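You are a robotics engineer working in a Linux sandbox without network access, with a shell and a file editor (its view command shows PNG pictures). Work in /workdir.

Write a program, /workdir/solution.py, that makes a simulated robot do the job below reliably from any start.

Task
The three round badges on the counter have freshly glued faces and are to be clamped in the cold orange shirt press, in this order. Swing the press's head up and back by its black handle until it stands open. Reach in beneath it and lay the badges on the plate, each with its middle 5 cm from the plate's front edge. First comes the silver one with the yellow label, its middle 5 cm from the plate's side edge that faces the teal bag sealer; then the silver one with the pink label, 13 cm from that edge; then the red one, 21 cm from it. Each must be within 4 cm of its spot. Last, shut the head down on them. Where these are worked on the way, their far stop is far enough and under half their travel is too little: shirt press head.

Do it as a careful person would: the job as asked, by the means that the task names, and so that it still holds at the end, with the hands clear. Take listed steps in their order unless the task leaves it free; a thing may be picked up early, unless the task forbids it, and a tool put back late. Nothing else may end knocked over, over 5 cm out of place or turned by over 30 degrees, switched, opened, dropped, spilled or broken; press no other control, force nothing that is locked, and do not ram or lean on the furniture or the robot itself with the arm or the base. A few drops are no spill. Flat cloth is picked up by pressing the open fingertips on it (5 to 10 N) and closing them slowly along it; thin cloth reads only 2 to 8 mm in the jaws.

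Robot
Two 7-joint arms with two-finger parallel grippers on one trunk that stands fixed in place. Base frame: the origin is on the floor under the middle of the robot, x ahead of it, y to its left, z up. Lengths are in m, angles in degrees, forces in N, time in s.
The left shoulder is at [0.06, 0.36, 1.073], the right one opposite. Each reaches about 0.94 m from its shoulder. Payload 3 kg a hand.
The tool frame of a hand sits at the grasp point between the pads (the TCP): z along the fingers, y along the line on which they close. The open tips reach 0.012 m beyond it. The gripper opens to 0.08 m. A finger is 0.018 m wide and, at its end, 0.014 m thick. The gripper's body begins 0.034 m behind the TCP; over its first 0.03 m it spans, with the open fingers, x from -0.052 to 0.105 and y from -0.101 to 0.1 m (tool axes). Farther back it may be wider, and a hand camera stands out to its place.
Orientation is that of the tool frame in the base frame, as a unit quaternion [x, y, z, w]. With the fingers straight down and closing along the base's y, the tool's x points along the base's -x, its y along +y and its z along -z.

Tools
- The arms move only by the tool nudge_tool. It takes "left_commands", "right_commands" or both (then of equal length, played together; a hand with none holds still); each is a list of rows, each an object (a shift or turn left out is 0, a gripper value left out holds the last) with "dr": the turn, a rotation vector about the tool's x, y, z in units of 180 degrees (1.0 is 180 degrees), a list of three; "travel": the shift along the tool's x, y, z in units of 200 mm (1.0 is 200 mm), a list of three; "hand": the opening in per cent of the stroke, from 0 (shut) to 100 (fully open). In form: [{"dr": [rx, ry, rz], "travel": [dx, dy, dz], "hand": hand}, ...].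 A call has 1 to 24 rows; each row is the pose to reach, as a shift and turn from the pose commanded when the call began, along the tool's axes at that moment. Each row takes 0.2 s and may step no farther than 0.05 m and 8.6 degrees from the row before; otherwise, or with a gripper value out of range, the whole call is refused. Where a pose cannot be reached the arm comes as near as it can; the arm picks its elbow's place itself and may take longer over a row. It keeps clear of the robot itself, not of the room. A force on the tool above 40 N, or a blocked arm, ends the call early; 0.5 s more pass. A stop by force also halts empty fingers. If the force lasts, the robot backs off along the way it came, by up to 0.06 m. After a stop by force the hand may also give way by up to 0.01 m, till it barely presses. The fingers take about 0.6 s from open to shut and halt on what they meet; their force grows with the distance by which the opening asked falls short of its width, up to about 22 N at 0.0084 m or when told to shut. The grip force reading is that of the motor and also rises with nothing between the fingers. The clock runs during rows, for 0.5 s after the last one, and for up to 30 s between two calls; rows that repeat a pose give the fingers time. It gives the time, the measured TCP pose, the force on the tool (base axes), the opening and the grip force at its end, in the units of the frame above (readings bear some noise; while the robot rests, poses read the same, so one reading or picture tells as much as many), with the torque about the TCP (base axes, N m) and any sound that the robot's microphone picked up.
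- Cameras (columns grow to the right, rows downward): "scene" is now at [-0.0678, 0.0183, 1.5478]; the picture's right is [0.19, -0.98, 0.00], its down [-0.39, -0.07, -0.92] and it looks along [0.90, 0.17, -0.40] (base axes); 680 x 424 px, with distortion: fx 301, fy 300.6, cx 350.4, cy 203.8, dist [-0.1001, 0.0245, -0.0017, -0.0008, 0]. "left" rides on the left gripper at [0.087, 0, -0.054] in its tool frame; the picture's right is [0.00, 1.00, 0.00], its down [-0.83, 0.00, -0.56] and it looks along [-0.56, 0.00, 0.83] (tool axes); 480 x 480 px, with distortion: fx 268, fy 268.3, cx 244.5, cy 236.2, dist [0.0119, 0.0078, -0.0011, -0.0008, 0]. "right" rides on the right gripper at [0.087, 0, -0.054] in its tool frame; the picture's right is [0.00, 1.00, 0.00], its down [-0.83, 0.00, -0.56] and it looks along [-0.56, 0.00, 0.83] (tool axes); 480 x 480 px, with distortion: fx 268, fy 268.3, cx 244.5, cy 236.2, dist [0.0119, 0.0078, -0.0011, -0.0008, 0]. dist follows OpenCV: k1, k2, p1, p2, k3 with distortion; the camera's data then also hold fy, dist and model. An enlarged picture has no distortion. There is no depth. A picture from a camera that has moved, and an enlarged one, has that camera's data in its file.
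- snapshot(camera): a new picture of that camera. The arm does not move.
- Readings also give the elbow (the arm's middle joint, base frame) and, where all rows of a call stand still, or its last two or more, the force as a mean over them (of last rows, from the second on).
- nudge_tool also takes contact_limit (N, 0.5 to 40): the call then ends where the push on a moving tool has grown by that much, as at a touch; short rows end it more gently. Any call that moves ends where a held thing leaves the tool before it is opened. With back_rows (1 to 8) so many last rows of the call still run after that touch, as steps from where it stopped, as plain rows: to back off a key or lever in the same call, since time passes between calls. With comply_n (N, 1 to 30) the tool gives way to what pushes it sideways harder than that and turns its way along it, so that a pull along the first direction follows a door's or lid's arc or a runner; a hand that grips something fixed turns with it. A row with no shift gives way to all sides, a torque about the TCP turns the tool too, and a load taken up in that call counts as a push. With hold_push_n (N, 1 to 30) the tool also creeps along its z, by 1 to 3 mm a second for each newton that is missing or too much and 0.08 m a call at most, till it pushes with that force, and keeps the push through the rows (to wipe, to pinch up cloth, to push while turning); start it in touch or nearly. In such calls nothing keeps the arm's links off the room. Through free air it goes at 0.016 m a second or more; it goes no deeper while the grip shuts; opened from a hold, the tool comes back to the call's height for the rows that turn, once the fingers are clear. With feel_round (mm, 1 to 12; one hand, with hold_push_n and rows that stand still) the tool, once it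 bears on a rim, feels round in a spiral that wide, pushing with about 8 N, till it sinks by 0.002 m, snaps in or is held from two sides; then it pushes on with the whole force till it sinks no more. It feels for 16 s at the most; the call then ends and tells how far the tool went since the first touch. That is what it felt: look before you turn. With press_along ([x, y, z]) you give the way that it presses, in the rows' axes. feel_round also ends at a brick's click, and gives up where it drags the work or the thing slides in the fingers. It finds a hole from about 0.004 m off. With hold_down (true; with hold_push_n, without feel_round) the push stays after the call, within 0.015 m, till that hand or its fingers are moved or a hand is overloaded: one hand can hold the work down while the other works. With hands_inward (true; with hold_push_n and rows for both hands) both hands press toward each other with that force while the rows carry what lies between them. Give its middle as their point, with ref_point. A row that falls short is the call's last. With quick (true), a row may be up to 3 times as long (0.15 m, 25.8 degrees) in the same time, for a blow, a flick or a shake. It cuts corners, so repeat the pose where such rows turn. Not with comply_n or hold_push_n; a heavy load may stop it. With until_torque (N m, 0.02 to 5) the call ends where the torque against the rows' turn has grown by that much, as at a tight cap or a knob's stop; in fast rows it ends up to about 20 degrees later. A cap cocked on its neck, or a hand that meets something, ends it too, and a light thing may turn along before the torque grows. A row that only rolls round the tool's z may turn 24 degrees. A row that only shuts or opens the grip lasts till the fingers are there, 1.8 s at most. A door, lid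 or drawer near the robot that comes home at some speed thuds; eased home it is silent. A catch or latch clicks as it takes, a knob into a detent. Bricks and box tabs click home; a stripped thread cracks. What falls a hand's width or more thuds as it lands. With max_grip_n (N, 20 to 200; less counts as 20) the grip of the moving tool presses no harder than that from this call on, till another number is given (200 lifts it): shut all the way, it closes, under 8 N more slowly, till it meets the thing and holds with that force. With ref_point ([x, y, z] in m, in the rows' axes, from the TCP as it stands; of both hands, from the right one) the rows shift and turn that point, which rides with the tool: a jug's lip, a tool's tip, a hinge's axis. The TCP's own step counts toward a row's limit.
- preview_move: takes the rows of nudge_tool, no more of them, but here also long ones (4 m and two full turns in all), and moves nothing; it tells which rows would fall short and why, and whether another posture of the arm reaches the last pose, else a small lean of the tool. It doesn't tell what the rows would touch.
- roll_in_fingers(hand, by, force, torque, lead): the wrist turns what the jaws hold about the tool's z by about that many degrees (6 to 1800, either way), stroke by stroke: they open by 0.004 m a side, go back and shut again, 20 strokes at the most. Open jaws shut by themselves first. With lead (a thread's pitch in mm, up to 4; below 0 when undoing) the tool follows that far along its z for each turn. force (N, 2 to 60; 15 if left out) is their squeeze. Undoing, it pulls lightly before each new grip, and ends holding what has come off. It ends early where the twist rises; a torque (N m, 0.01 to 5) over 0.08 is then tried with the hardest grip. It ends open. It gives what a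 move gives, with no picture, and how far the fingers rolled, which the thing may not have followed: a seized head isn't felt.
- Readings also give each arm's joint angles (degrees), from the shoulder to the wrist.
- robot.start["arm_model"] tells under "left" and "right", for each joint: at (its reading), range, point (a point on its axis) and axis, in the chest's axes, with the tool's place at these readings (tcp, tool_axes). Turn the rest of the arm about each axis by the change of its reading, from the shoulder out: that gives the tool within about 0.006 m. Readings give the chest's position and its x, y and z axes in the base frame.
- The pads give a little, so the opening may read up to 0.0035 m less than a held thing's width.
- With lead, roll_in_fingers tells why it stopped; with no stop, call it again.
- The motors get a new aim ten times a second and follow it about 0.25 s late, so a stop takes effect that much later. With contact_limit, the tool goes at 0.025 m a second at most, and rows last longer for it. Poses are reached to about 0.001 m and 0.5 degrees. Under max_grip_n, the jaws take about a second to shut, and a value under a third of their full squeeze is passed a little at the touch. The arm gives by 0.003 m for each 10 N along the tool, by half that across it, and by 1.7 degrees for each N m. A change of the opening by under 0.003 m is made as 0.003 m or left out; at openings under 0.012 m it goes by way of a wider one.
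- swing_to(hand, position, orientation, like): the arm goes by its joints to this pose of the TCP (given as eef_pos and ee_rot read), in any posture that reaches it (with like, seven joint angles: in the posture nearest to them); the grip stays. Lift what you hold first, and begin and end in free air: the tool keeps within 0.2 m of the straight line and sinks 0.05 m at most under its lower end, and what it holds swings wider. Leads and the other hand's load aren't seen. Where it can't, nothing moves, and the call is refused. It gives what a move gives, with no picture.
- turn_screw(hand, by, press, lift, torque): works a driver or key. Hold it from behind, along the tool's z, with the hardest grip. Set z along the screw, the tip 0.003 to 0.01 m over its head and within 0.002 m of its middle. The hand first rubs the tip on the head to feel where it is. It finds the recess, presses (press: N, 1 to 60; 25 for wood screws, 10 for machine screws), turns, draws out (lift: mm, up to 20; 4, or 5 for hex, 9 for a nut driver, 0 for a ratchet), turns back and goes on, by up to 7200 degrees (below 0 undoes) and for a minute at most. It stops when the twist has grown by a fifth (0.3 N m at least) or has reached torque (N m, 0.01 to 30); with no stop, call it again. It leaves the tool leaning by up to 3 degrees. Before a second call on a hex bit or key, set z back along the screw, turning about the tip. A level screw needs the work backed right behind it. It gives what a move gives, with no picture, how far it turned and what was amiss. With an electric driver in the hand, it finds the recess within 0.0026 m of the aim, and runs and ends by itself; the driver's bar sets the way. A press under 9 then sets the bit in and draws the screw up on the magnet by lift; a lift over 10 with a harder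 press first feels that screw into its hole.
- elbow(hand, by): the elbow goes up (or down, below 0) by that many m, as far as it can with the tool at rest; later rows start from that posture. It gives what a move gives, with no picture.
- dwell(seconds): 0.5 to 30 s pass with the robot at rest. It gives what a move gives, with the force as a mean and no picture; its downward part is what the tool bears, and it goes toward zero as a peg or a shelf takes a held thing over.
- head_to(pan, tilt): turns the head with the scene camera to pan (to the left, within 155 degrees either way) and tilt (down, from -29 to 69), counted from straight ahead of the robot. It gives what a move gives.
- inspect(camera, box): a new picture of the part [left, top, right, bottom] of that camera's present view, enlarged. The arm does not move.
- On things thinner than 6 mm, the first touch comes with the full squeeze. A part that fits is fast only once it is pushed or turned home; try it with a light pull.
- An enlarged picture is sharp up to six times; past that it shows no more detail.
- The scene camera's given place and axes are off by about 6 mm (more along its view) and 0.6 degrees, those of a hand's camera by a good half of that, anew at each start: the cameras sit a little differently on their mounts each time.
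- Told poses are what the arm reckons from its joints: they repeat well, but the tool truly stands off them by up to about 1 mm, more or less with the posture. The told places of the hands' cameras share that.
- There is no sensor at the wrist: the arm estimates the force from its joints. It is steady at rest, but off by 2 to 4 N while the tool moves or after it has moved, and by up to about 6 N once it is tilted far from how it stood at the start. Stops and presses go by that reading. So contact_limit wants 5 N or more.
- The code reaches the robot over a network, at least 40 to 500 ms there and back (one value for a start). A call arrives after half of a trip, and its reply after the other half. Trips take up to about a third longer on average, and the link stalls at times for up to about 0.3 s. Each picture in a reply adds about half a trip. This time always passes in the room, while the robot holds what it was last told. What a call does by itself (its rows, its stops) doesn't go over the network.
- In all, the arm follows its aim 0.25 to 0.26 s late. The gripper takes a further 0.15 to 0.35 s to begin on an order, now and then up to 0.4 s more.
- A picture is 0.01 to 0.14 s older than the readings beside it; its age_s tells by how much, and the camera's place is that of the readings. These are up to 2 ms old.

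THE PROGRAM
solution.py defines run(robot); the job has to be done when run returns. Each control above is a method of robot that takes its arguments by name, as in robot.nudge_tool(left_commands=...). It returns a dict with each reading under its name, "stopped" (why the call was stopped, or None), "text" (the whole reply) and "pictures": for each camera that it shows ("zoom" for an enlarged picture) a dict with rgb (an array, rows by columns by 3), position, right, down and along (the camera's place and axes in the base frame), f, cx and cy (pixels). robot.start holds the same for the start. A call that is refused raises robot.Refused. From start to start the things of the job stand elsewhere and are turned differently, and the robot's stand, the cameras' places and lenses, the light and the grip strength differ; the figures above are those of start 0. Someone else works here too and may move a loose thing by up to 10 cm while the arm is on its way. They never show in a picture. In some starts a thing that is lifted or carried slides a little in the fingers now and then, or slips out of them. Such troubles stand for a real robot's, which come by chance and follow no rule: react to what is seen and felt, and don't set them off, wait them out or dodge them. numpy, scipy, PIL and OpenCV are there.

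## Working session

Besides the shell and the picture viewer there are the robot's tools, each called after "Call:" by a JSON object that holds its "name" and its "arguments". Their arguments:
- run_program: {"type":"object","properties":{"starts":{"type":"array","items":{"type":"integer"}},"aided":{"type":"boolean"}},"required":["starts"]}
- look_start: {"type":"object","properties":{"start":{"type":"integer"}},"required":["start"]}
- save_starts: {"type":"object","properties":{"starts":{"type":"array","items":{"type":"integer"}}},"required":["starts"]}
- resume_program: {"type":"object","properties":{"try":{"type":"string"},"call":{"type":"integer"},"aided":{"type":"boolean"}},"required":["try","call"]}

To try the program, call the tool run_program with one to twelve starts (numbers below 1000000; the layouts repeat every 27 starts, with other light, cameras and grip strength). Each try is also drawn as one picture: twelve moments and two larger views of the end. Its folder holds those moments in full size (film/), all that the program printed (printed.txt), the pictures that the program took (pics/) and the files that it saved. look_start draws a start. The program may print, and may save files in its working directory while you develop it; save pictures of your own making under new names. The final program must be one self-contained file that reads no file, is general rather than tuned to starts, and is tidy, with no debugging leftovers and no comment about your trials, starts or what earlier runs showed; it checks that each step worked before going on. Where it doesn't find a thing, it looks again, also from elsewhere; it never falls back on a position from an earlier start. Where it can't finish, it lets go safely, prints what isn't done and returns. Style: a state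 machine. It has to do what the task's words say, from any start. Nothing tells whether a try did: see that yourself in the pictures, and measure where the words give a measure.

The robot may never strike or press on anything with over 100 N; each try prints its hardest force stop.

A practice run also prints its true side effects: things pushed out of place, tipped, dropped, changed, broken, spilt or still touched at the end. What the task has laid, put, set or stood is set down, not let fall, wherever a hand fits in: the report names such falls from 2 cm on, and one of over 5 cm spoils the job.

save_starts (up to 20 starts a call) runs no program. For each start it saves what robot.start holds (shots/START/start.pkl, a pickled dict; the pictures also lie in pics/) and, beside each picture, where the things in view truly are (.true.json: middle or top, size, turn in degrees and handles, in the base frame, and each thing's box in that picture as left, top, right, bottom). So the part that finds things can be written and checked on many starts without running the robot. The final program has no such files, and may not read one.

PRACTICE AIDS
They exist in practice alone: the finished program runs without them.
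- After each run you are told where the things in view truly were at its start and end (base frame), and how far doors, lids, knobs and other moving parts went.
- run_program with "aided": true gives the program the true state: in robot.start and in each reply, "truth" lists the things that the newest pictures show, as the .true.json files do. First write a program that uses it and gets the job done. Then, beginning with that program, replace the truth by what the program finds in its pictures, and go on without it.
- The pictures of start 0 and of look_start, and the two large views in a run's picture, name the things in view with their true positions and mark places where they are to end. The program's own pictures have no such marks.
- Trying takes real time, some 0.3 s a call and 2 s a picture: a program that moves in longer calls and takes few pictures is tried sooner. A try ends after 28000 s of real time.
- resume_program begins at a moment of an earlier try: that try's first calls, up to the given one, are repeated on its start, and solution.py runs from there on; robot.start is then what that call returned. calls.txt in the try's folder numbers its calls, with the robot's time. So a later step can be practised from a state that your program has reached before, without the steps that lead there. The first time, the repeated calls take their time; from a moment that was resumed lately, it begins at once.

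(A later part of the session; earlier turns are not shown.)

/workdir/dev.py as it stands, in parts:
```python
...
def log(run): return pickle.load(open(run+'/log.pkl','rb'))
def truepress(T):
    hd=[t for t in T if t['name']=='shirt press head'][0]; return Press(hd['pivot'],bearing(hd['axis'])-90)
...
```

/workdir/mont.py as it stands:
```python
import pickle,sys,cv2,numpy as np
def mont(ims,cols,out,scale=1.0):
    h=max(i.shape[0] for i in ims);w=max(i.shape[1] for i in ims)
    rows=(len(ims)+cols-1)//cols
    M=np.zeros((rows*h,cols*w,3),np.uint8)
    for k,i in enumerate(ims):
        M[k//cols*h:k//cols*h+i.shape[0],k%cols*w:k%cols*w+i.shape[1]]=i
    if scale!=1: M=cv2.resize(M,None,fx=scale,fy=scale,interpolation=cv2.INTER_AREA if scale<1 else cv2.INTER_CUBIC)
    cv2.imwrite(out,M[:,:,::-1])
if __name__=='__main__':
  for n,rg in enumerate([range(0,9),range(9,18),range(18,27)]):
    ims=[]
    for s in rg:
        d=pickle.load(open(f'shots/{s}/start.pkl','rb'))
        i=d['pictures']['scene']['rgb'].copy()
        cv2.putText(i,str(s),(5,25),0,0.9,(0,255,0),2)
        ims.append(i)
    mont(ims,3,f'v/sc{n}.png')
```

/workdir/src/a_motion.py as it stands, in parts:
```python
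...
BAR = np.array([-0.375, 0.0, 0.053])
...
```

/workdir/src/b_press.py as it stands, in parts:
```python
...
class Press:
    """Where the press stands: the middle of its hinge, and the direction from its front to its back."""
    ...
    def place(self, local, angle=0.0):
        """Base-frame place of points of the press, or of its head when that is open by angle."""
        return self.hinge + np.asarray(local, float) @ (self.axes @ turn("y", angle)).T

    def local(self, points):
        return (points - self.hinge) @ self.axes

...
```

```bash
        slide = way_out(place, self.room)
        if slide is not None:
            arm.move([(arm.aim[0] + 0.002 * UP + share * slide, arm.aim[1]) for share in (0.0, 1.0)], step=0.008)
        return self.carry_badge

    def carry_badge(self):
        """Keep the badge low: over the counter to the press's side, up, and in over the plate."""
        arm, lean, yaw, lay_yaw = self.plan
        start = self.press.beneath(arm.aim[0]) + (touch_height(lean) + LIFT) * UP
        goal = self.spot(self.badge) + (touch_height(lean) + LIFT) * UP
        legs = [(start, yaw)]
        if not self.press.over_plate(start):
            along, across, rise = self.press.local(start)
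            stage = self.press.place([min(along, LANE), np.clip(across, -ASIDE, ASIDE), rise])
            if abs(across) > ASIDE:
                yaw = arm.heading(stage) + arm.twist(goal, lay_yaw)
            legs += [(stage, yaw), (at_height(stage, goal[2]), yaw)]
        self.trail = []
        for point, yaw in legs + [(goal, lay_yaw)]:
            stopped = arm.hang(point, yaw, lean, step=0.03)
            if not arm.holds_badge:
                return self.lose_badge
            if stopped:
                return self.put_back
            self.trail.append((point, yaw))
        return self.lay_badge

    def lay_badge(self):
        free = self.set_down()
        if not self.arm.holds_badge:
            return self.lose_badge
        if not free:
            return self.put_back
        self.let_go()
        self.places[self.badge] = self.spot(self.badge)
        self.laid.append(self.badge)
        return self.check_plate

    def put_back(self):
        """Something is in the way: take the badge back to where it lay, and see to the plate."""
        for point, yaw in reversed(self.trail):
            if self.arm.holds_badge:
                self.arm.hang(point, yaw, self.plan.lean, step=0.03)
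        if not self.arm.holds_badge:
            return self.lose_badge
        self.set_down()
        self.places[self.badge] = self.press.beneath(self.arm.aim[0])
        self.let_go()
        return self.check_plate

    def lose_badge(self):
        print(f"The {self.badge} badge slipped out of the fingers.")
        self.places[self.badge] = self.press.beneath(self.arm.aim[0])
        self.arm.shift(LIFT * UP)
        self.trail = []
        return self.examine_badge

    def check_plate(self):
        """From the first laid badge that is off its spot on, the badges are laid anew, in their order."""
        seen = self.look_from_above(self.spot("pink"))[1]
        for index, name in enumerate(self.laid):
            if name not in seen:
                seen.update(self.look_from_above(self.spot(name))[1])
            if name not in seen or np.linalg.norm(seen[name] - self.spot(name)) > ON_SPOT:
                print(f"The {name} badge is off its spot.")
                del self.laid[index:]
                break
        return self.next_badge

    def badges_moved(self):
        """Whether the scene camera shows a badge out of line with the others."""
        seen = self.look_from_afar(self.spot("pink"), 0.22)
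        offsets = np.array([np.zeros(3)] + [place - self.spot(name) for name, place in seen.items()])
        return np.linalg.norm(offsets - np.median(offsets, 0), axis=1)[1:].max(initial=0.0) > ON_SPOT

    def shut_press(self):
        """Bear on the bar from above with shut fingers, or from close by hold it between the pads."""
        arm, close = self.handle()
        self.park()
        self.use(arm)
        if close:
            hook = Hook(arm, self.press, ([0, 55], [5, 60]), -90.0, 0.0, (0.0, 0.0), 0.0)
        else:
            hook = Hook(arm, self.press, ([0, 40, 55], [45, 80, 100]), 0.0, -0.04, (-0.0195, 0.0), -0.011, SHUT)
        if hook.come(self.angle):
            if self.tries["shut_press"] < 4 and self.angle > FAR_STOP - 4.0 and self.badges_moved():
                hook.leave()
                self.use(self.plan.arm)
                return self.check_plate
            arm.set_grip(SHUT)
            hook.lower_head()
        felt = max(hook.angle, 0.0)
        hook.leave()
        seen = head_angle(self.link, self.press)
        self.angle = felt if abs(seen - felt) < 8.0 else min(seen, FAR_STOP)
        self.shut = self.angle < 2.0
        return None if self.shut else self.shut_press

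    # The end

    def stand_clear(self):
        """Set down what the hand still holds, and take the hand away."""
        if self.arm.holds_badge:
            self.set_down()
            self.let_go()
        if self.press:
            self.park()

    def left_to_do(self):
        steps = [("open the press", self.opened)]
        steps += [(f"lay the {name} badge", name in self.laid) for name in BADGES]
        return [step for step, done in steps + [("shut the press", self.shut)] if not done]


def run(robot):
    job = Job(robot)
    try:
        job.run()
        print("The three badges are clamped in the press.")
    except (GiveUp, robot.Refused) as reason:
        print(f"Stopped: {reason}. Not done: {', '.join(job.left_to_do())}.")
        try:
            job.stand_clear()
        except robot.Refused as refusal:
            print(f"The hand could not be taken away: {refusal}")
E
cat > src/z_debug.py <<'E'


import pickle, time as _time
_run = run
_LOG = []
class _Spy:
    def __init__(self, robot):
        self._r = robot; self.start = robot.start; self.Refused = robot.Refused; self.last = robot.start
    def __getattr__(self, name):
        def f(**a):
            r = getattr(self._r, name)(**a)
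            if name in ('snapshot', 'inspect'):
                p = list(r['pictures'].values())[0]
                _LOG.append(dict(tag=_STATE[0], cam=a['camera'] if name == 'snapshot' else 'zoom', pic=p, truth=r.get('truth'), press=_JOB[0].press and (_JOB[0].press.hinge, _JOB[0].press.yaw),
                                 readings={k: v for k, v in self.last.items() if k not in ('pictures', 'arm_model', 'truth')}))
            else:
                self.last = r
                st = r.get('stopped') or ''
                notes = [l[:170] for l in r['text'].split('\n') if 'hear' in l or 'short' in l]
                side = _JOB[0].arm.side
                if notes or (st and 'asked' not in st and not (_STATE[0] == 'open_press' and 'passed' in st)):
                    print('    !', r['time'], name, st[:90], *notes, np.round(r[side + '_eef_pos'], 3), np.round(r[side + '_joint angles']).astype(int).tolist())
            return r
        return f
_STATE = ['']; _JOB = [None]
def _trace(cls, name, after):
    f = getattr(cls, name)
    def g(self, *a, **k):
        r = f(self, *a, **k); after(self, r, *a); return r
    g.__name__ = name; setattr(cls, name, g)
def _state(name):
    f = getattr(Job, name)
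    def g(self):
        _JOB[0] = self; _STATE[0] = name
        if name in ('examine_badge', 'search_badge', 'measure_press', 'find_press', 'put_back', 'check_plate', 'shut_press', 'open_press'):
            print(self.link.readings['time'], name, self.badge if len(self.laid) < 3 else '', f'#{len(_LOG)}')
        r = f(self)
        if name in ('measure_press', 'find_press'): print('    press', self.press.hinge.round(4), round(self.press.yaw, 2), 'bar', self.press.place(BAR).round(4))
        if name in ('open_press', 'shut_press'): print('    angle', round(self.angle, 2))
        if name == 'examine_badge' and r.__name__ == 'grasp_badge':
            p = self.plan; b = self.places[self.badge]
            print('    at', b.round(3), p.arm.side, 'lean', p.lean, 'twists', round(p.arm.twist(b, p.pick_yaw)), round(p.arm.twist(self.spot(self.badge), p.lay_yaw)), 'room', self.room.at(b + np.outer([FINGER_OUT, -FINGER_OUT], hanging(p.pick_yaw)[:, 1])).round(3), 'slide', way_out(b, self.room))
        if name == 'grasp_badge': print('    width', self.arm.reading('grip_width'), r.__name__)
        if name == 'check_plate': print('    off', {n: (1000 * (p - self.spot(n)))[:2].round().tolist() for n, p in self.places.items() if self.press.over_plate(p)})
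        return r
    g.__name__ = name; setattr(Job, name, g)
for _n in 'find_press measure_press find_sealer open_press next_badge search_badge examine_badge grasp_badge carry_badge lay_badge put_back lose_badge check_plate shut_press'.split(): _state(_n)
_trace(Arm, 'feel_down', lambda s, r, *a: print('    touch', round(1000 * r, 1)))
_trace(Hook, 'raise_head', lambda s, r, *a: print('    raised', round(s.angle, 2), s.arm.link.readings['time'], s.bar.round(4)))
_trace(Hook, 'lower_head', lambda s, r, *a: print('    lowered', round(s.angle, 2), s.arm.reading('joint angles').round().tolist()))
_trace(Job, 'badges_moved', lambda s, r, *a: print('    moved', r, {n: (1000 * (p - s.spot(n)))[:2].round().tolist() for n, p in s.places.items()}))
_head_angle = head_angle
def head_angle(link, press):
    r = _head_angle(link, press); print('    seen', r); return r
def run(robot):
    try: _run(_Spy(robot))
    finally: pickle.dump(_LOG, open('log.pkl', 'wb'))
E
cat > build.sh <<'E'
#!/bin/bash
cd /workdir
if [ "$1" = debug ]; then cat src/[a-z]_*.py > solution.py; else cat src/[a-y]_*.py > solution.py; fi
python -m py_compile solution.py && wc -l solution.py
E
chmod +x build.sh; ./build.sh debug
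cat > t6.py <<'E'
from dev import *
from evalb import badges
ims=[]
for r in sorted(glob.glob('runs/014*')):
    L=log(r); P=truepress(L[0]['truth'])
    for i,l in enumerate(L):
        if l['tag'] not in ('hover','low','laid','zoom','allzoom'): continue
        v=View(l['pic']); bs=badges(l['truth']); 
        if not bs: continue
        c=np.array(bs[0]['centre']) if l['cam']=='scene' else np.array(l['readings'][l['cam']+'_eef_pos'])
        t=time.time(); f=find_badges(v,P,c,0.25,{}); t=time.time()-t
        print(r[-7:],i,l['tag'],len(bs),{n:int(1000*min(np.linalg.norm(p-b['centre']+[0,0,0.003]) for b in bs)) for n,p in f.items()},round(t,2))
        if l['tag']=='hover':
            n=min(f,key=lambda n:apart(f[n],c)); R=Room(f[n],[p for m,p in f.items() if m!=n],v)
            im=v.sample(v.rgb,grid(f[n],R.REACH,R.CELL))[0].copy(); im[R.distances==0]=im[R.distances==0]//2+[0,120,0]
            ims.append(cv2.resize(im,None,fx=2,fy=2))
mont(ims,5,'v/a.png')
E
python t6.py
```

```text
1141 solution.py
_start0 2 zoom 3 {'red': 7, 'pink': 10, 'yellow': 7} 0.2
_start0 3 hover 3 {'red': 3, 'yellow': 2, 'pink': 1} 0.15
_start0 4 low 3 {'yellow': 3} 0.15
_start0 8 laid 3 {'yellow': 2} 0.15
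_start0 9 zoom 3 {'yellow': 13, 'pink': 17} 0.15
_start0 10 hover 3 {'pink': 1} 0.15
_start0 11 low 3 {'pink': 3} 0.15
_start0 15 laid 3 {'yellow': 1, 'pink': 3} 0.15
_start0 16 zoom 3 {} 0.16
_start0 17 hover 3 {'red': 1} 0.14
_start0 18 low 3 {'red': 3} 0.15
_start0 22 laid 3 {'pink': 1} 0.15
_start0 24 allzoom 3 {'yellow': 16, 'pink': 17} 0.14
start12 2 zoom 3 {'red': 9, 'pink': 9, 'yellow': 8} 0.16
start12 3 hover 3 {'red': 4, 'pink': 4, 'yellow': 2} 0.15
start12 4 low 3 {'red': 7, 'yellow': 2, 'pink': 5} 0.15
start12 8 laid 3 {'yellow': 3} 0.15
start12 9 zoom 3 {} 0.15
start12 10 hover 3 {'red': 3, 'pink': 2} 0.15
start12 11 low 3 {'red': 4, 'pink': 3} 0.15
start12 15 laid 3 {'yellow': 2, 'pink': 3} 0.15
start12 16 zoom 3 {} 0.15
start12 17 hover 3 {'red': 3} 0.15
start12 18 low 3 {'red': 3} 0.15
start12 22 laid 3 {'red': 1, 'pink': 1} 0.15
start12 24 allzoom 3 {'red': 7, 'yellow': 7, 'pink': 6} 0.16
_start2 2 zoom 3 {'pink': 6, 'yellow': 6} 0.16
_start2 3 hover 3 {'pink': 3, 'yellow': 2} 0.15
_start2 4 low 3 {'yellow': 0, 'pink': 1} 0.14
_start2 8 laid 3 {'yellow': 2} 0.14
_start2 9 zoom 3 {'pink': 6, 'yellow': 6} 0.15
_start2 10 hover 3 {'yellow': 5, 'pink': 5} 0.15
_start2 11 low 3 {'pink': 7} 0.15
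_start2 15 laid 3 {'pink': 5} 0.15
_start2 16 zoom 3 {} 0.14
_start2 17 hover 3 {'red': 0} 0.15
_start2 18 low 3 {'red': 1} 0.16
_start2 22 laid 3 {'pink': 1} 0.15
_start2 24 allzoom 3 {'yellow': 6, 'pink': 5} 0.16
```

View /workdir/v/a.png

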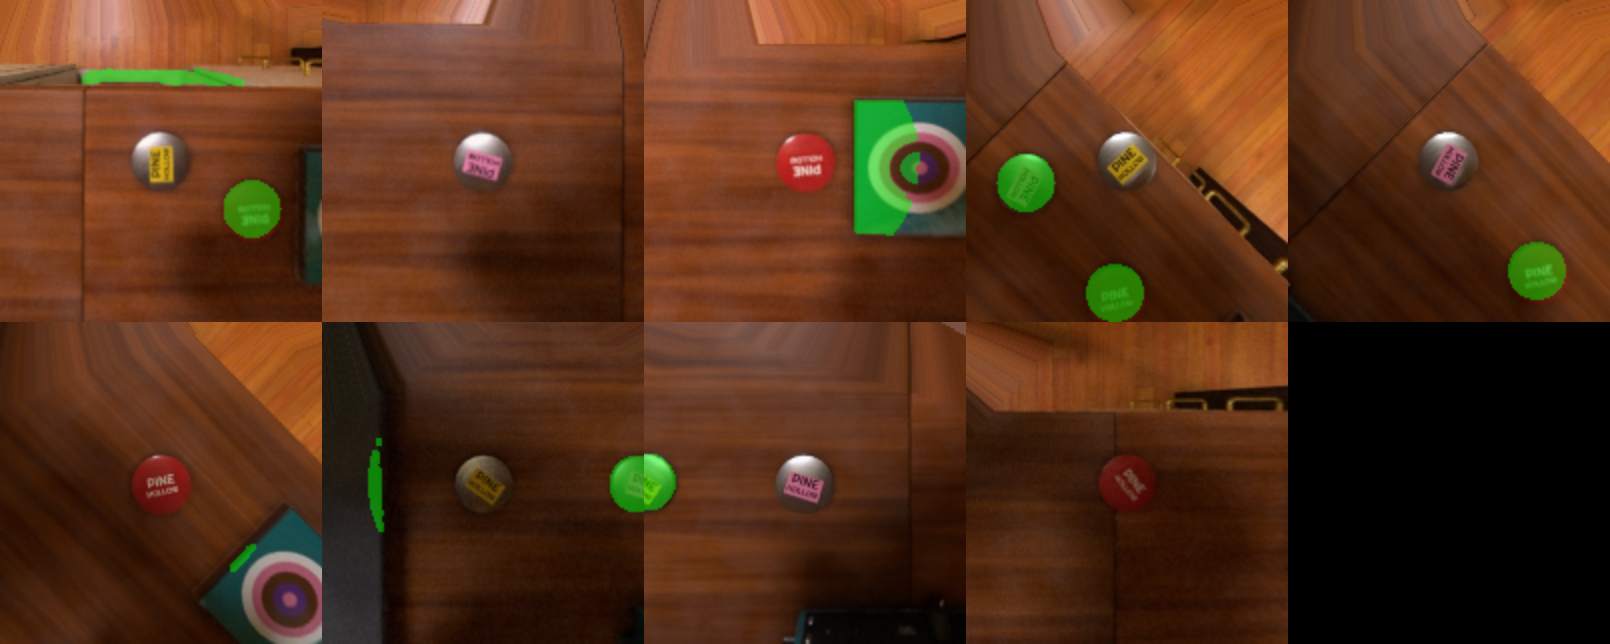

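Call:
{"name": "run_program", "arguments": {"starts": [0,2,7,12], "aided": true}}

```text
start 0: the program ran to its end; ended at 197 s after 119 calls; force stops 16, the hardest at 46 N; side effects: none; picture: runs/015_start0/film.png
truly, at the start (base frame, m): shirt press head middle [0.762, -0.185, 0.979], turned to -0.0 degrees (shut 0.0, open 55.0); badge blank middle [0.573, 0.442, 0.883], turned -178.0 degrees; shirt press platen top [0.748, -0.185, 0.955], turned -90.0 degrees; badge blank middle [0.641, 0.226, 0.883], turned -105.0 degrees; pin badge middle [0.62, 0.532, 0.883], turned -84.0 degrees
truly, at the end (base frame, m): shirt press head middle [0.762, -0.185, 0.982], turned to 0.7 degrees (shut 0.0, open 55.0); badge blank middle [0.612, -0.041, 0.958], turned 137.0 degrees; shirt press platen top [0.748, -0.185, 0.955], turned -90.0 degrees; badge blank middle [0.616, -0.122, 0.958], turned -148.0 degrees; pin badge middle [0.613, -0.2, 0.958], turned 139.0 degrees
truly, parts that move: shirt press head turns from 0 (shut) to 55 (open) degrees: -0 at the start, -0 to 55 on the way, 0.7 at the end; shirt press heat knob turns from 0 (shut) to 120 (open) degrees: 0 at the start, 0 to 0 on the way, 0 at the end; shirt press power switch turns from -7 (shut) to 7 (open) degrees: -7 at the start, -7 to -7 on the way, -7 at the end; bag sealer timer knob turns from 0 (shut) to 270 (open) degrees: -0 at the start, -0 to -0 on the way, -0 at the end; bag sealer power switch turns from -7 (shut) to 7 (open) degrees: -7 at the start, -7 to -7 on the way, -7 at the end; badge press lever turns from 0 (shut) to 53 (open) degrees: -0 at the start, -0 to -0 on the way, -0 at the end; bag sealer bar turns from 0 (shut) to 20 (open) degrees: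 -0 at the start, -0 to -0 on the way, -0 at the end; packing counter first bay top drawer slides from 0 (shut) to 381 (open) mm: 0 at the start, 0 to 0 on the way, 0 at the end
0.0 find_press yellow #0
    press [ 0.945 -0.19   1.04 ] 0.0 bar [ 0.57  -0.19   1.093]
4.4 measure_press yellow #0
    press [ 0.9946 -0.1826  0.9961] 0.15 bar [ 0.6196 -0.1835  1.0491]
8.3 open_press yellow #2
    raised 55.27 44.1 [0.006 0.    0.   ]
    seen 56.0
    angle 55.0
56.6 search_badge yellow #3
56.6 examine_badge yellow #4
    at [0.576 0.441 0.876] left lean 0.0 twists 0 0 room [0.045 0.087] slide None
    touch 4.3
    width 0.0557 carry_badge
    touch 0.0
82.1 check_plate pink #6
    off {'yellow': [-1.0, 2.0]}
85.4 examine_badge pink #7
    at [0.641 0.225 0.88 ] left lean 0.0 twists 0 -15 room [0.16 0.16] slide None
    touch 0.1
    width 0.0566 carry_badge
    touch -0.2
111.4 check_plate red #9
    off {'pink': [1.0, 0.0], 'yellow': [-2.0, 1.0]}
114.9 examine_badge red #10
    at [0.621 0.531 0.88 ] left lean 8.0 twists 60 -15 room [0.039 0.061] slide None
    touch -0.2
    width 0.0566 carry_badge
    touch -0.1
150.7 check_plate  #12
    off {'red': [-2.0, 2.0], 'pink': [1.0, 0.0], 'yellow': [-1.0, 2.0]}
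154.2 shut_press  #13
    moved False {'red': [2.0, -15.0], 'pink': [3.0, -15.0], 'yellow': [-1.0, -12.0]}
    lowered 0.09 [30.0, -2.0, -22.0, 134.0, -68.0, 6.0, -107.0]
    seen 1.0
    angle 0.09
The three badges are clamped in the press.

start 2: the program ran to its end; ended at 193 s after 116 calls; force stops 14, the hardest at 44 N; side effects: none; picture: runs/015_start2/film.png
truly, at the start (base frame, m): shirt press head middle [0.762, -0.285, 0.979], turned to -0.0 degrees (shut 0.0, open 55.0); badge blank middle [0.695, 0.002, 0.883], turned 55.0 degrees; shirt press platen top [0.748, -0.285, 0.955], turned -90.0 degrees; badge blank middle [0.696, 0.16, 0.883], turned 73.0 degrees; pin badge middle [0.575, 0.276, 0.883], turned 40.0 degrees
truly, at the end (base frame, m): shirt press head middle [0.762, -0.285, 0.982], turned to 0.7 degrees (shut 0.0, open 55.0); badge blank middle [0.614, -0.146, 0.958], turned 135.0 degrees; badge blank middle [0.615, -0.226, 0.958], turned 93.0 degrees; pin badge middle [0.617, -0.308, 0.958], turned 50.0 degrees
truly, parts that move: shirt press head turns from 0 (shut) to 55 (open) degrees: -0 at the start, -0 to 55 on the way, 0.7 at the end; shirt press heat knob turns from 0 (shut) to 120 (open) degrees: 0 at the start, 0 to 0 on the way, 0 at the end; shirt press power switch turns from -7 (shut) to 7 (open) degrees: -7 at the start, -7 to -7 on the way, -7 at the end; bag sealer timer knob turns from 0 (shut) to 270 (open) degrees: -0 at the start, -0 to -0 on the way, -0 at the end; bag sealer power switch turns from -7 (shut) to 7 (open) degrees: -7 at the start, -7 to -7 on the way, -7 at the end; bag sealer bar turns from 0 (shut) to 20 (open) degrees: -0 at the start, -0 to -0 on the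 way, -0 at the end; badge press lever turns from 0 (shut) to 53 (open) degrees: -0 at the start, -0 to -0 on the way, -0 at the end
0.0 find_press yellow #0
    press [ 0.955 -0.285  1.02 ] 0.0 bar [ 0.58  -0.285  1.073]
4.6 measure_press yellow #0
    press [ 0.9934 -0.2841  0.9975] 0.0 bar [ 0.6184 -0.2841  1.0505]
8.3 open_press yellow #2
    raised 55.29 43.4 [0.006 0.    0.   ]
    seen 54.0
    angle 55.0
55.7 search_badge yellow #3
55.7 examine_badge yellow #4
    at [0.694 0.004 0.877] right lean 0.0 twists -90 0 room [0.113 0.075] slide None
    touch 2.1
    width 0.0554 carry_badge
    touch 0.3
87.3 check_plate pink #6
    off {'yellow': [-2.0, -1.0]}
90.2 examine_badge pink #7
    at [0.695 0.161 0.88 ] right lean 12.0 twists 0 45 room [0.091 0.16 ] slide None
    touch -0.3
    width 0.0545 carry_badge
    touch 0.4
118.8 check_plate red #9
    off {'pink': [-1.0, -1.0], 'yellow': [-2.0, -1.0]}
122.3 examine_badge red #10
    at [0.574 0.277 0.879] right lean 12.0 twists 0 55 room [0.16 0.16] slide None
    touch 0.4
    width 0.0562 carry_badge
    touch 0.2
150.8 check_plate  #12
    off {'red': [1.0, -0.0], 'pink': [-1.0, 0.0], 'yellow': [-2.0, 0.0]}
154.7 shut_press  #13
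    moved False {'red': [-2.0, -8.0], 'pink': [-2.0, -7.0], 'yellow': [-2.0, -7.0]}
    lowered 0.17 [-10.0, -4.0, 6.0, 142.0, -43.0, -4.0, -139.0]
    seen 0.0
    angle 0.17
The three badges are clamped in the press.

start 7: the program ran to its end; ended at 202 s after 116 calls; force stops 15, the hardest at 46 N; side effects: none; picture: runs/015_start7/film.png
truly, at the start (base frame, m): shirt press head middle [0.762, -0.185, 0.979], turned to -0.0 degrees (shut 0.0, open 55.0); badge blank middle [0.693, 0.22, 0.883], turned 33.0 degrees; badge blank middle [0.784, 0.389, 0.883], turned -58.0 degrees; pin badge middle [0.601, 0.435, 0.883], turned -62.0 degrees
truly, at the end (base frame, m): shirt press head middle [0.762, -0.185, 0.982], turned to 0.7 degrees (shut 0.0, open 55.0); badge blank middle [0.609, -0.049, 0.958], turned 8.0 degrees; shirt press platen top [0.748, -0.185, 0.955], turned -90.0 degrees; badge blank middle [0.606, -0.124, 0.958], turned -117.0 degrees; pin badge middle [0.605, -0.208, 0.958], turned -127.0 degrees
truly, parts that move: shirt press head turns from 0 (shut) to 55 (open) degrees: -0 at the start, -0 to 55 on the way, 0.7 at the end; shirt press heat knob turns from 0 (shut) to 120 (open) degrees: 0 at the start, 0 to 0 on the way, 0 at the end; shirt press power switch turns from -7 (shut) to 7 (open) degrees: -7 at the start, -7 to -7 on the way, -7 at the end; bag sealer timer knob turns from 0 (shut) to 270 (open) degrees: -0 at the start, -0 to -0 on the way, -0 at the end; bag sealer power switch turns from -7 (shut) to 7 (open) degrees: -7 at the start, -7 to -7 on the way, -7 at the end; bag sealer bar turns from 0 (shut) to 20 (open) degrees: -0 at the start, -0 to -0 on the way, -0 at the end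; badge press lever turns from 0 (shut) to 53 (open) degrees: -0 at the start, -0 to -0 on the way, -0 at the end
0.0 find_press yellow #0
    press [ 0.96 -0.18  1.01] 0.0 bar [ 0.585 -0.18   1.063]
4.9 measure_press yellow #0
    press [ 0.9875 -0.1866  1.0066] 0.15 bar [ 0.6125 -0.1875  1.0596]
8.1 open_press yellow #1
    raised 55.52 46.3 [0.006 0.    0.   ]
    seen 52.0
    angle 55.0
58.5 search_badge yellow #2
58.5 examine_badge yellow #3
    at [0.691 0.222 0.887] left lean 0.0 twists 0 0 room [0.117 0.16 ] slide None
    touch -6.1
    width 0.0554 carry_badge
    touch 0.2
88.3 check_plate pink #5
    off {'yellow': [3.0, 3.0]}
91.5 examine_badge pink #6
    at [0.784 0.391 0.88 ] left lean 0.0 twists -5 -20 room [0.038 0.04 ] slide [-2.500000e-02  3.061617e-18  0.000000e+00]
    touch 0.2
    width 0.0564 carry_badge
    touch -0.2
122.7 check_plate red #8
    off {'yellow': [3.0, 3.0], 'pink': [-1.0, 5.0]}
126.5 examine_badge red #9
    at [0.601 0.437 0.881] left lean 8.0 twists 0 -10 room [0.1   0.112] slide None
    touch -0.1
    width 0.054 carry_badge
    touch 0.2
157.2 check_plate  #11
    off {'red': [-1.0, -1.0], 'yellow': [3.0, 3.0], 'pink': [0.0, 5.0]}
160.6 shut_press  #12
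    moved False {'red': [-19.0, 2.0], 'yellow': [-13.0, -1.0], 'pink': [-17.0, 4.0]}
    lowered 0.81 [14.0, -3.0, -6.0, 136.0, -66.0, 6.0, -110.0]
    seen 0.0
    angle 0.81
The three badges are clamped in the press.

start 12: the program ran to its end; ended at 209 s after 126 calls; force stops 27, the hardest at 46 N; side effects: none; picture: runs/015_start12/film.png
truly, at the start (base frame, m): shirt press head middle [0.373, -0.705, 0.979], turned to -0.0 degrees (shut 0.0, open 55.0); badge blank middle [0.676, -0.075, 0.883], turned 134.0 degrees; shirt press platen top [0.363, -0.695, 0.955], turned -135.0 degrees; badge blank middle [0.697, -0.174, 0.883], turned -28.0 degrees; pin badge middle [0.807, -0.085, 0.883], turned 102.0 degrees
truly, at the end (base frame, m): shirt press head middle [0.373, -0.705, 0.982], turned to 0.7 degrees (shut 0.0, open 55.0); badge blank middle [0.368, -0.506, 0.958], turned 64.0 degrees; shirt press platen top [0.363, -0.695, 0.955], turned -135.0 degrees; badge blank middle [0.307, -0.56, 0.958], turned -37.0 degrees; pin badge middle [0.251, -0.615, 0.958], turned -28.0 degrees
truly, parts that move: shirt press head turns from 0 (shut) to 55 (open) degrees: -0 at the start, -0 to 55 on the way, 0.7 at the end; shirt press heat knob turns from 0 (shut) to 120 (open) degrees: 0 at the start, 0 to 0 on the way, 0 at the end; shirt press power switch turns from -7 (shut) to 7 (open) degrees: -7 at the start, -7 to -7 on the way, -7 at the end; bag sealer power switch turns from -7 (shut) to 7 (open) degrees: -7 at the start, -7 to -7 on the way, -7 at the end; bag sealer timer knob turns from 0 (shut) to 270 (open) degrees: -0 at the start, -0 to -0 on the way, -0 at the end; badge press lever turns from 0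 (shut) to 53 (open) degrees: -0 at the start, -0 to -0 on the way, -0 at the end; bag sealer bar turns from 0 (shut) to 20 (open) degrees: -0 at the start, -0 to -0 on the way, -0 at the end; packing counter first bay top drawer slides from 0 (shut) to 381 (open) mm: 0 at the start, 0 to 0 on the way, 0 at the end
0.0 find_press yellow #0
    press [ 0.5262 -0.8502  1.02  ] -44.0 bar [ 0.2565 -0.5897  1.073 ]
4.9 measure_press yellow #0
    press [ 0.5325 -0.87    1.003 ] -45.01 bar [ 0.2673 -0.6048  1.056 ]
7.1 open_press yellow #1
    raised 55.19 60.4 [-0.041   0.     -0.0193]
    seen 55.0
    angle 55.0
69.7 search_badge yellow #2
69.7 examine_badge yellow #3
    at [ 0.675 -0.078  0.883] right lean 0.0 twists 20 0 room [0.114 0.039] slide None
    touch -2.7
    width 0.0565 carry_badge
    touch 0.3
100.5 check_plate pink #5
    off {'yellow': [4.0, -3.0]}
102.8 examine_badge pink #6
    at [ 0.697 -0.176  0.88 ] right lean 0.0 twists 0 45 room [0.103 0.137] slide None
    touch -0.1
    width 0.0551 carry_badge
    touch 0.2
134.4 check_plate red #8
    off {'pink': [-2.0, -2.0], 'yellow': [3.0, -3.0]}
137.9 examine_badge red #9
    at [ 0.807 -0.088  0.88 ] right lean 8.0 twists 0 -55 room [0.09  0.132] slide None
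    touch -0.0
    width 0.0554 carry_badge
    touch 0.3
168.9 check_plate  #11
    off {'red': [-3.0, -1.0], 'pink': [-2.0, -2.0], 'yellow': [3.0, -3.0]}
172.3 shut_press  #12
    moved False {'red': [3.0, -4.0], 'pink': [3.0, -7.0], 'yellow': [8.0, -9.0]}
    lowered 0.75 [5.0, -66.0, -47.0, 158.0, -45.0, 77.0, -56.0]
    seen 2.0
    angle 0.75
The three badges are clamped in the press.
```

```bash
cd /workdir && python - <<'E'
s=open('src/z_debug.py').read()
s=s.replace("_run = run\n","_run = run\n_OUT = []\n_print = print\ndef print(*a):\n    _OUT.append(' '.join(str(x) for x in a))\n    if str(a[0]).startswith(('The ', 'Stopped')): _print(*a)\n")
s=s.replace("    finally: pickle.dump(_LOG, open('log.pkl', 'wb'))","    finally:\n        pickle.dump(_LOG, open('log.pkl', 'wb')); open('debug.txt', 'w').write('\\n'.join(_OUT) + '\\n')")
open('src/z_debug.py','w').write(s)
E
./build.sh debug
cat > summ2.py <<'E'
from dev import *
import re
for r in sorted(sum([glob.glob(f'runs/{a}*') for a in sys.argv[1:]],[]),key=lambda r:(r[:8],int(r.split('start')[1]))):
    t=open(r+'/debug.txt').read(); L=log(r); P=truepress(L[0]['truth'])
    fit=[l for l in L if l['tag']=='open_press'][0]['press']; Q=Press(*fit)
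    e=1000*(P.local(Q.place(BAR))-BAR)
    g=lambda p:re.findall(p,t)
    print(r[5:],'barerr',e.round(),'yaw',round(Q.yaw-P.yaw,1),'meas',len([l for l in L if l['tag']=='measure_press']),'raised',g(r'raised (\S+)'),'low',g(r'lowered (\S+)'),'seen',g(r'seen (\S+)'),'ex',t.count('examine_badge '),'srch',t.count('search_badge'),'touch',g(r'touch (\S+)'),'lean',[a[0]+b for a,b in g(r'(left|right) lean (\S+)\.0')],'w',g(r'width 0.0(\S+)'))
    for l in t.split('\n'):
        if l.startswith(('    !','The ','Stopped')) and 'clamped' not in l: print('     ',l[:260])
E
```

```text
1147 solution.py
```

Call:
{"name": "run_program", "arguments": {"starts": [1,4,8,13,15,18,21,22,24,26], "aided": true}}

```text
start 1: the program ran to its end; ended at 198 s after 120 calls; force stops 20, the hardest at 46 N; side effects: none; picture: runs/016_start1/film.png
truly, at the start (base frame, m): shirt press head middle [0.762, -0.185, 0.979], turned to -0.0 degrees (shut 0.0, open 55.0); badge blank middle [0.736, 0.493, 0.883], turned 82.0 degrees; shirt press platen top [0.748, -0.185, 0.955], turned -90.0 degrees; badge blank middle [0.646, 0.263, 0.883], turned 85.0 degrees; pin badge middle [0.616, 0.558, 0.883], turned -14.0 degrees
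truly, at the end (base frame, m): shirt press head middle [0.762, -0.185, 0.982], turned to 0.7 degrees (shut 0.0, open 55.0); badge blank middle [0.614, -0.048, 0.958], turned 34.0 degrees; shirt press platen top [0.748, -0.185, 0.955], turned -90.0 degrees; badge blank middle [0.613, -0.125, 0.958], turned 33.0 degrees; pin badge middle [0.613, -0.207, 0.958], turned -96.0 degrees
truly, parts that move: shirt press head turns from 0 (shut) to 55 (open) degrees: -0 at the start, -0 to 55 on the way, 0.7 at the end; shirt press heat knob turns from 0 (shut) to 120 (open) degrees: 0 at the start, 0 to 0 on the way, 0 at the end; shirt press power switch turns from -7 (shut) to 7 (open) degrees: -7 at the start, -7 to -7 on the way, -7 at the end; bag sealer power switch turns from -7 (shut) to 7 (open) degrees: -7 at the start, -7 to -7 on the way, -7 at the end; bag sealer timer knob turns from 0 (shut) to 270 (open) degrees: -0 at the start, -0 to -0 on the way, -0 at the end; badge press lever turns from 0 (shut) to 53 (open) degrees: -0 at the start, -0 to -0 on the way, -0 at the end; bag sealer bar turns from 0 (shut) to 20 (open) degrees: -0 at the start, -0 to -0 on the way, -0 at the end; packing counter first bay top drawer slides from 0 (shut) to 381 (open) mm: 0 at the start, 0 to 0 on the way, 0 at the end
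The three badges are clamped in the press.

start 4: the program ran to its end; ended at 202 s after 118 calls; force stops 16, the hardest at 47 N; side effects: none; picture: runs/016_start4/film.png
truly, at the start (base frame, m): shirt press head middle [0.762, -0.185, 0.979], turned to -0.0 degrees (shut 0.0, open 55.0); badge blank middle [0.591, 0.282, 0.883], turned -165.0 degrees; shirt press platen top [0.748, -0.185, 0.955], turned -90.0 degrees; badge blank middle [0.748, 0.366, 0.883], turned -58.0 degrees; pin badge middle [0.568, 0.406, 0.883], turned -175.0 degrees
truly, at the end (base frame, m): shirt press head middle [0.762, -0.185, 0.982], turned to 0.7 degrees (shut 0.0, open 55.0); badge blank middle [0.62, -0.042, 0.958], turned 171.0 degrees; shirt press platen top [0.748, -0.185, 0.955], turned -90.0 degrees; badge blank middle [0.62, -0.128, 0.958], turned -125.0 degrees; pin badge middle [0.621, -0.208, 0.958], turned 69.0 degrees
truly, parts that move: shirt press head turns from 0 (shut) to 55 (open) degrees: -0 at the start, -0 to 55 on the way, 0.7 at the end; shirt press heat knob turns from 0 (shut) to 120 (open) degrees: 0 at the start, 0 to 0 on the way, 0 at the end; shirt press power switch turns from -7 (shut) to 7 (open) degrees: -7 at the start, -7 to -7 on the way, -7 at the end; bag sealer timer knob turns from 0 (shut) to 270 (open) degrees: -0 at the start, -0 to -0 on the way, -0 at the end; bag sealer power switch turns from -7 (shut) to 7 (open) degrees: -7 at the start, -7 to -7 on the way, -7 at the end; bag sealer bar turns from 0 (shut) to 20 (open) degrees: -0 at the start, -0 to -0 on the way, -0 at the end; badge press lever turns from 0 (shut) to 53 (open) degrees: -0 at the start, -0 to -0 on the way, -0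 at the end
The three badges are clamped in the press.

start 8: the program ran to its end; ended at 184 s after 103 calls; force stops 3, the hardest at 44 N; side effects: none; picture: runs/016_start8/film.png
truly, at the start (base frame, m): shirt press head middle [0.762, -0.235, 0.979], turned to -0.0 degrees (shut 0.0, open 55.0); badge blank middle [0.673, 0.309, 0.883], turned -81.0 degrees; shirt press platen top [0.748, -0.235, 0.955], turned -90.0 degrees; badge blank middle [0.764, 0.149, 0.883], turned -41.0 degrees; pin badge middle [0.582, 0.328, 0.883], turned -31.0 degrees
truly, at the end (base frame, m): shirt press head middle [0.762, -0.235, 0.982], turned to 0.7 degrees (shut 0.0, open 55.0); badge blank middle [0.619, -0.103, 0.958], turned -113.0 degrees; shirt press platen top [0.748, -0.235, 0.955], turned -90.0 degrees; badge blank middle [0.616, -0.182, 0.958], turned -94.0 degrees; pin badge middle [0.615, -0.26, 0.958], turned -92.0 degrees
truly, parts that move: shirt press head turns from 0 (shut) to 55 (open) degrees: -0 at the start, -0 to 55 on the way, 0.7 at the end; shirt press heat knob turns from 0 (shut) to 120 (open) degrees: 0 at the start, 0 to 0 on the way, 0 at the end; shirt press power switch turns from -7 (shut) to 7 (open) degrees: -7 at the start, -7 to -7 on the way, -7 at the end; bag sealer timer knob turns from 0 (shut) to 270 (open) degrees: -0 at the start, -0 to -0 on the way, -0 at the end; bag sealer power switch turns from -7 (shut) to 7 (open) degrees: -7 at the start, -7 to -7 on the way, -7 at the end; bag sealer bar turns from 0 (shut) to 20 (open) degrees: -0 at the start, -0 to -0 on the way, -0 at the end; badge press lever turns from 0 (shut) to 53 (open) degrees: -0 at the start, -0 to -0 on the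 way, -0 at the end
The three badges are clamped in the press.

start 13: the program ran to its end; ended at 237 s after 125 calls; force stops 23, the hardest at 51 N; side effects: none; picture: runs/016_start13/film.png
truly, at the start (base frame, m): shirt press head middle [0.762, -0.235, 0.979], turned to -0.0 degrees (shut 0.0, open 55.0); badge blank middle [0.57, 0.187, 0.883], turned 141.0 degrees; badge blank middle [0.671, 0.107, 0.883], turned -118.0 degrees; pin badge middle [0.58, 0.26, 0.883], turned 0.0 degrees
truly, at the end (base frame, m): shirt press head middle [0.762, -0.235, 0.982], turned to 0.7 degrees (shut 0.0, open 55.0); badge blank middle [0.617, -0.096, 0.958], turned 99.0 degrees; badge blank middle [0.62, -0.176, 0.958], turned -92.0 degrees; pin badge middle [0.622, -0.255, 0.958], turned 18.0 degrees
truly, parts that move: shirt press head turns from 0 (shut) to 55 (open) degrees: -0 at the start, -0 to 55 on the way, 0.7 at the end; shirt press heat knob turns from 0 (shut) to 120 (open) degrees: 0 at the start, 0 to 0 on the way, 0 at the end; shirt press power switch turns from -7 (shut) to 7 (open) degrees: -7 at the start, -7 to -7 on the way, -7 at the end; bag sealer timer knob turns from 0 (shut) to 270 (open) degrees: -0 at the start, -0 to -0 on the way, -0 at the end; bag sealer power switch turns from -7 (shut) to 7 (open) degrees: -7 at the start, -7 to -7 on the way, -7 at the end; bag sealer bar turns from 0 (shut) to 20 (open) degrees: -0 at the start, -0 to -0 on the way, -0 at the end
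The three badges are clamped in the press.

start 15: the program ran to its end; ended at 230 s after 138 calls; force stops 22, the hardest at 46 N; side effects: none; picture: runs/016_start15/film.png
truly, at the start (base frame, m): shirt press head middle [0.762, -0.135, 0.979], turned to -0.0 degrees (shut 0.0, open 55.0); badge blank middle [0.725, 0.296, 0.883], turned -165.0 degrees; shirt press platen top [0.748, -0.135, 0.955], turned -90.0 degrees; badge blank middle [0.736, 0.417, 0.883], turned 164.0 degrees; pin badge middle [0.591, 0.58, 0.883], turned -27.0 degrees
truly, at the end (base frame, m): shirt press head middle [0.762, -0.135, 0.982], turned to 0.7 degrees (shut 0.0, open 55.0); badge blank middle [0.617, 0.005, 0.958], turned 149.0 degrees; shirt press platen top [0.748, -0.135, 0.955], turned -90.0 degrees; badge blank middle [0.617, -0.075, 0.958], turned 101.0 degrees; pin badge middle [0.615, -0.155, 0.958], turned -107.0 degrees
truly, parts that move: shirt press head turns from 0 (shut) to 55 (open) degrees: -0 at the start, -0 to 55 on the way, 0.7 at the end; shirt press heat knob turns from 0 (shut) to 120 (open) degrees: 0 at the start, 0 to 0 on the way, 0 at the end; shirt press power switch turns from -7 (shut) to 7 (open) degrees: -7 at the start, -7 to -7 on the way, -7 at the end; bag sealer timer knob turns from 0 (shut) to 270 (open) degrees: -0 at the start, -0 to -0 on the way, -0 at the end; bag sealer power switch turns from -7 (shut) to 7 (open) degrees: -7 at the start, -7 to -7 on the way, -7 at the end; bag sealer bar turns from 0 (shut) to 20 (open) degrees: -0 at the start, -0 to -0 on the way, -0 at the end; badge press lever turns from 0 (shut) to 53 (open) degrees: -0 at the start, -0 to -0 on the way, -0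 at the end; packing counter first bay top drawer slides from 0 (shut) to 381 (open) mm: 0 at the start, 0 to 0 on the way, 0 at the end
The yellow badge slipped out of the fingers.
The three badges are clamped in the press.

start 18: the program ran to its end; ended at 241 s after 130 calls; force stops 23, the hardest at 45 N; side effects: none; picture: runs/016_start18/film.png
truly, at the start (base frame, m): shirt press head middle [0.762, -0.185, 0.979], turned to -0.0 degrees (shut 0.0, open 55.0); badge blank middle [0.709, 0.082, 0.883], turned 146.0 degrees; shirt press platen top [0.748, -0.185, 0.955], turned -90.0 degrees; badge blank middle [0.742, 0.524, 0.883], turned 8.0 degrees; pin badge middle [0.63, 0.502, 0.883], turned -14.0 degrees
truly, at the end (base frame, m): shirt press head middle [0.762, -0.185, 0.982], turned to 0.7 degrees (shut 0.0, open 55.0); badge blank middle [0.619, -0.05, 0.958], turned 178.0 degrees; shirt press platen top [0.748, -0.185, 0.955], turned -90.0 degrees; badge blank middle [0.613, -0.128, 0.958], turned -79.0 degrees; pin badge middle [0.613, -0.207, 0.958], turned -123.0 degrees
truly, parts that move: shirt press head turns from 0 (shut) to 55 (open) degrees: -0 at the start, -0 to 55 on the way, 0.7 at the end; shirt press heat knob turns from 0 (shut) to 120 (open) degrees: 0 at the start, 0 to 0 on the way, 0 at the end; shirt press power switch turns from -7 (shut) to 7 (open) degrees: -7 at the start, -7 to -7 on the way, -7 at the end; bag sealer timer knob turns from 0 (shut) to 270 (open) degrees: -0 at the start, -0 to -0 on the way, -0 at the end; bag sealer power switch turns from -7 (shut) to 7 (open) degrees: -7 at the start, -7 to -7 on the way, -7 at the end; bag sealer bar turns from 0 (shut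) to 20 (open) degrees: -0 at the start, -0 to -0 on the way, -0 at the end; badge press lever turns from 0 (shut) to 53 (open) degrees: -0 at the start, -0 to -0 on the way, -0 at the end; packing counter first bay top drawer slides from 0 (shut) to 381 (open) mm: 0 at the start, 0 to 0 on the way, 0 at the end
The three badges are clamped in the press.

start 21: the program ran to its end; ended at 226 s after 124 calls; force stops 23, the hardest at 45 N; side effects: none; picture: runs/016_start21/film.png
truly, at the start (base frame, m): shirt press head middle [0.762, -0.185, 0.979], turned to -0.0 degrees (shut 0.0, open 55.0); badge blank middle [0.764, 0.45, 0.883], turned -27.0 degrees; shirt press platen top [0.748, -0.185, 0.955], turned -90.0 degrees; badge blank middle [0.722, 0.584, 0.883], turned 119.0 degrees; pin badge middle [0.593, 0.408, 0.883], turned -18.0 degrees
truly, at the end (base frame, m): shirt press head middle [0.762, -0.185, 0.982], turned to 0.7 degrees (shut 0.0, open 55.0); badge blank middle [0.613, -0.047, 0.958], turned -72.0 degrees; shirt press platen top [0.748, -0.185, 0.955], turned -90.0 degrees; badge blank middle [0.604, -0.125, 0.958], turned 39.0 degrees; pin badge middle [0.608, -0.205, 0.958], turned -89.0 degrees
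truly, parts that move: shirt press head turns from 0 (shut) to 55 (open) degrees: -0 at the start, -0 to 55 on the way, 0.7 at the end; shirt press heat knob turns from 0 (shut) to 120 (open) degrees: 0 at the start, 0 to 0 on the way, 0 at the end; shirt press power switch turns from -7 (shut) to 7 (open) degrees: -7 at the start, -7 to -7 on the way, -7 at the end; bag sealer power switch turns from -7 (shut) to 7 (open) degrees: -7 at the start, -7 to -7 on the way, -7 at the end; bag sealer timer knob turns from 0 (shut) to 270 (open) degrees: -0 at the start, -0 to -0 on the way, -0 at the end; bag sealer bar turns from 0 (shut) to 20 (open) degrees: -0 at the start, -0 to -0 on the way, -0 at the end; badge press lever turns from 0 (shut) to 53 (open) degrees: -0 at the start, -0 to -0 on the way, -0 at the end; kitchen scale tare button slides from 0 (shut) to 2 (open) mm: -0 at the start, -0 to -0 on the way, -0 at the end
The three badges are clamped in the press.

start 22: the program ran to its end; ended at 209 s after 118 calls; force stops 17, the hardest at 46 N; side effects: none; picture: runs/016_start22/film.png
truly, at the start (base frame, m): shirt press head middle [0.762, -0.185, 0.979], turned to -0.0 degrees (shut 0.0, open 55.0); badge blank middle [0.607, 0.1, 0.883], turned 15.0 degrees; badge blank middle [0.725, 0.381, 0.883], turned -139.0 degrees; pin badge middle [0.58, 0.37, 0.883], turned 0.0 degrees
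truly, at the end (base frame, m): shirt press head middle [0.762, -0.185, 0.982], turned to 0.7 degrees (shut 0.0, open 55.0); badge blank middle [0.614, -0.049, 0.958], turned 101.0 degrees; shirt press platen top [0.748, -0.185, 0.955], turned -90.0 degrees; badge blank middle [0.616, -0.122, 0.958], turned 155.0 degrees; pin badge middle [0.619, -0.205, 0.958], turned -80.0 degrees
truly, parts that move: shirt press head turns from 0 (shut) to 55 (open) degrees: -0 at the start, -0 to 55 on the way, 0.7 at the end; shirt press heat knob turns from 0 (shut) to 120 (open) degrees: 0 at the start, 0 to 0 on the way, 0 at the end; shirt press power switch turns from -7 (shut) to 7 (open) degrees: -7 at the start, -7 to -7 on the way, -7 at the end; bag sealer timer knob turns from 0 (shut) to 270 (open) degrees: -0 at the start, -0 to -0 on the way, -0 at the end; bag sealer power switch turns from -7 (shut) to 7 (open) degrees: -7 at the start, -7 to -7 on the way, -7 at the end; bag sealer bar turns from 0 (shut) to 20 (open) degrees: -0 at the start, -0 to -0 on the way, -0 at the end; badge press lever turns from 0 (shut) to 53 (open) degrees: -0 at the start, -0 to -0 on the way, -0 at the end
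The three badges are clamped in the press.

start 24: the program ran to its end; ended at 215 s after 121 calls; force stops 18, the hardest at 46 N; side effects: none; picture: runs/016_start24/film.png
truly, at the start (base frame, m): shirt press head middle [0.762, -0.235, 0.979], turned to -0.0 degrees (shut 0.0, open 55.0); badge blank middle [0.666, 0.155, 0.883], turned 60.0 degrees; shirt press platen top [0.748, -0.235, 0.955], turned -90.0 degrees; badge blank middle [0.582, 0.079, 0.883], turned -4.0 degrees; pin badge middle [0.58, 0.287, 0.883], turned 0.0 degrees
truly, at the end (base frame, m): shirt press head middle [0.762, -0.235, 0.982], turned to 0.7 degrees (shut 0.0, open 55.0); badge blank middle [0.615, -0.091, 0.958], turned 45.0 degrees; shirt press platen top [0.748, -0.235, 0.955], turned -90.0 degrees; badge blank middle [0.61, -0.175, 0.958], turned 6.0 degrees; pin badge middle [0.612, -0.253, 0.958], turned 10.0 degrees
truly, parts that move: shirt press head turns from 0 (shut) to 55 (open) degrees: -0 at the start, -0 to 55 on the way, 0.7 at the end; shirt press heat knob turns from 0 (shut) to 120 (open) degrees: 0 at the start, 0 to 0 on the way, 0 at the end; shirt press power switch turns from -7 (shut) to 7 (open) degrees: -7 at the start, -7 to -7 on the way, -7 at the end; bag sealer timer knob turns from 0 (shut) to 270 (open) degrees: -0 at the start, -0 to -0 on the way, -0 at the end; bag sealer power switch turns from -7 (shut) to 7 (open) degrees: -7 at the start, -7 to -7 on the way, -7 at the end; bag sealer bar turns from 0 (shut) to 20 (open) degrees: -0 at the start, -0 to -0 on the way, -0 at the end
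The three badges are clamped in the press.

start 26: the program ran to its end; ended at 373 s after 186 calls; force stops 34, the hardest at 44 N; side effects: none; picture: runs/016_start26/film.png
truly, at the start (base frame, m): shirt press head middle [0.444, -0.634, 0.979], turned to -0.0 degrees (shut 0.0, open 55.0); badge blank middle [0.708, -0.336, 0.883], turned -119.0 degrees; shirt press platen top [0.434, -0.624, 0.955], turned -135.0 degrees; badge blank middle [0.823, -0.227, 0.883], turned -22.0 degrees; pin badge middle [0.773, -0.082, 0.883], turned 45.0 degrees
truly, at the end (base frame, m): shirt press head middle [0.443, -0.634, 0.982], turned to 0.7 degrees (shut 0.0, open 55.0); badge blank middle [0.438, -0.433, 0.958], turned -131.0 degrees; shirt press platen top [0.434, -0.624, 0.955], turned -135.0 degrees; badge blank middle [0.375, -0.488, 0.958], turned -9.0 degrees; pin badge middle [0.319, -0.549, 0.958], turned 45.0 degrees
truly, parts that move: shirt press head turns from 0 (shut) to 55 (open) degrees: -0 at the start, -0 to 55 on the way, 0.7 at the end; shirt press heat knob turns from 0 (shut) to 120 (open) degrees: 0 at the start, 0 to 0 on the way, 0 at the end; shirt press power switch turns from -7 (shut) to 7 (open) degrees: -7 at the start, -7 to -7 on the way, -7 at the end; bag sealer timer knob turns from 0 (shut) to 270 (open) degrees: -0 at the start, -0 to -0 on the way, -0 at the end; bag sealer power switch turns from -7 (shut) to 7 (open) degrees: -7 at the start, -7 to -7 on the way, -7 at the end; bag sealer bar turns from 0 (shut) to 20 (open) degrees: -0 at the start, -0 to -0 on the way, -0 at the end; badge press lever turns from 0 (shut) to 53 (open) degrees: -0 at the start, -0 to -0 on the way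, -0 at the end
Stopped: the step 'shut_press' keeps failing. Not done: shut the press.
```

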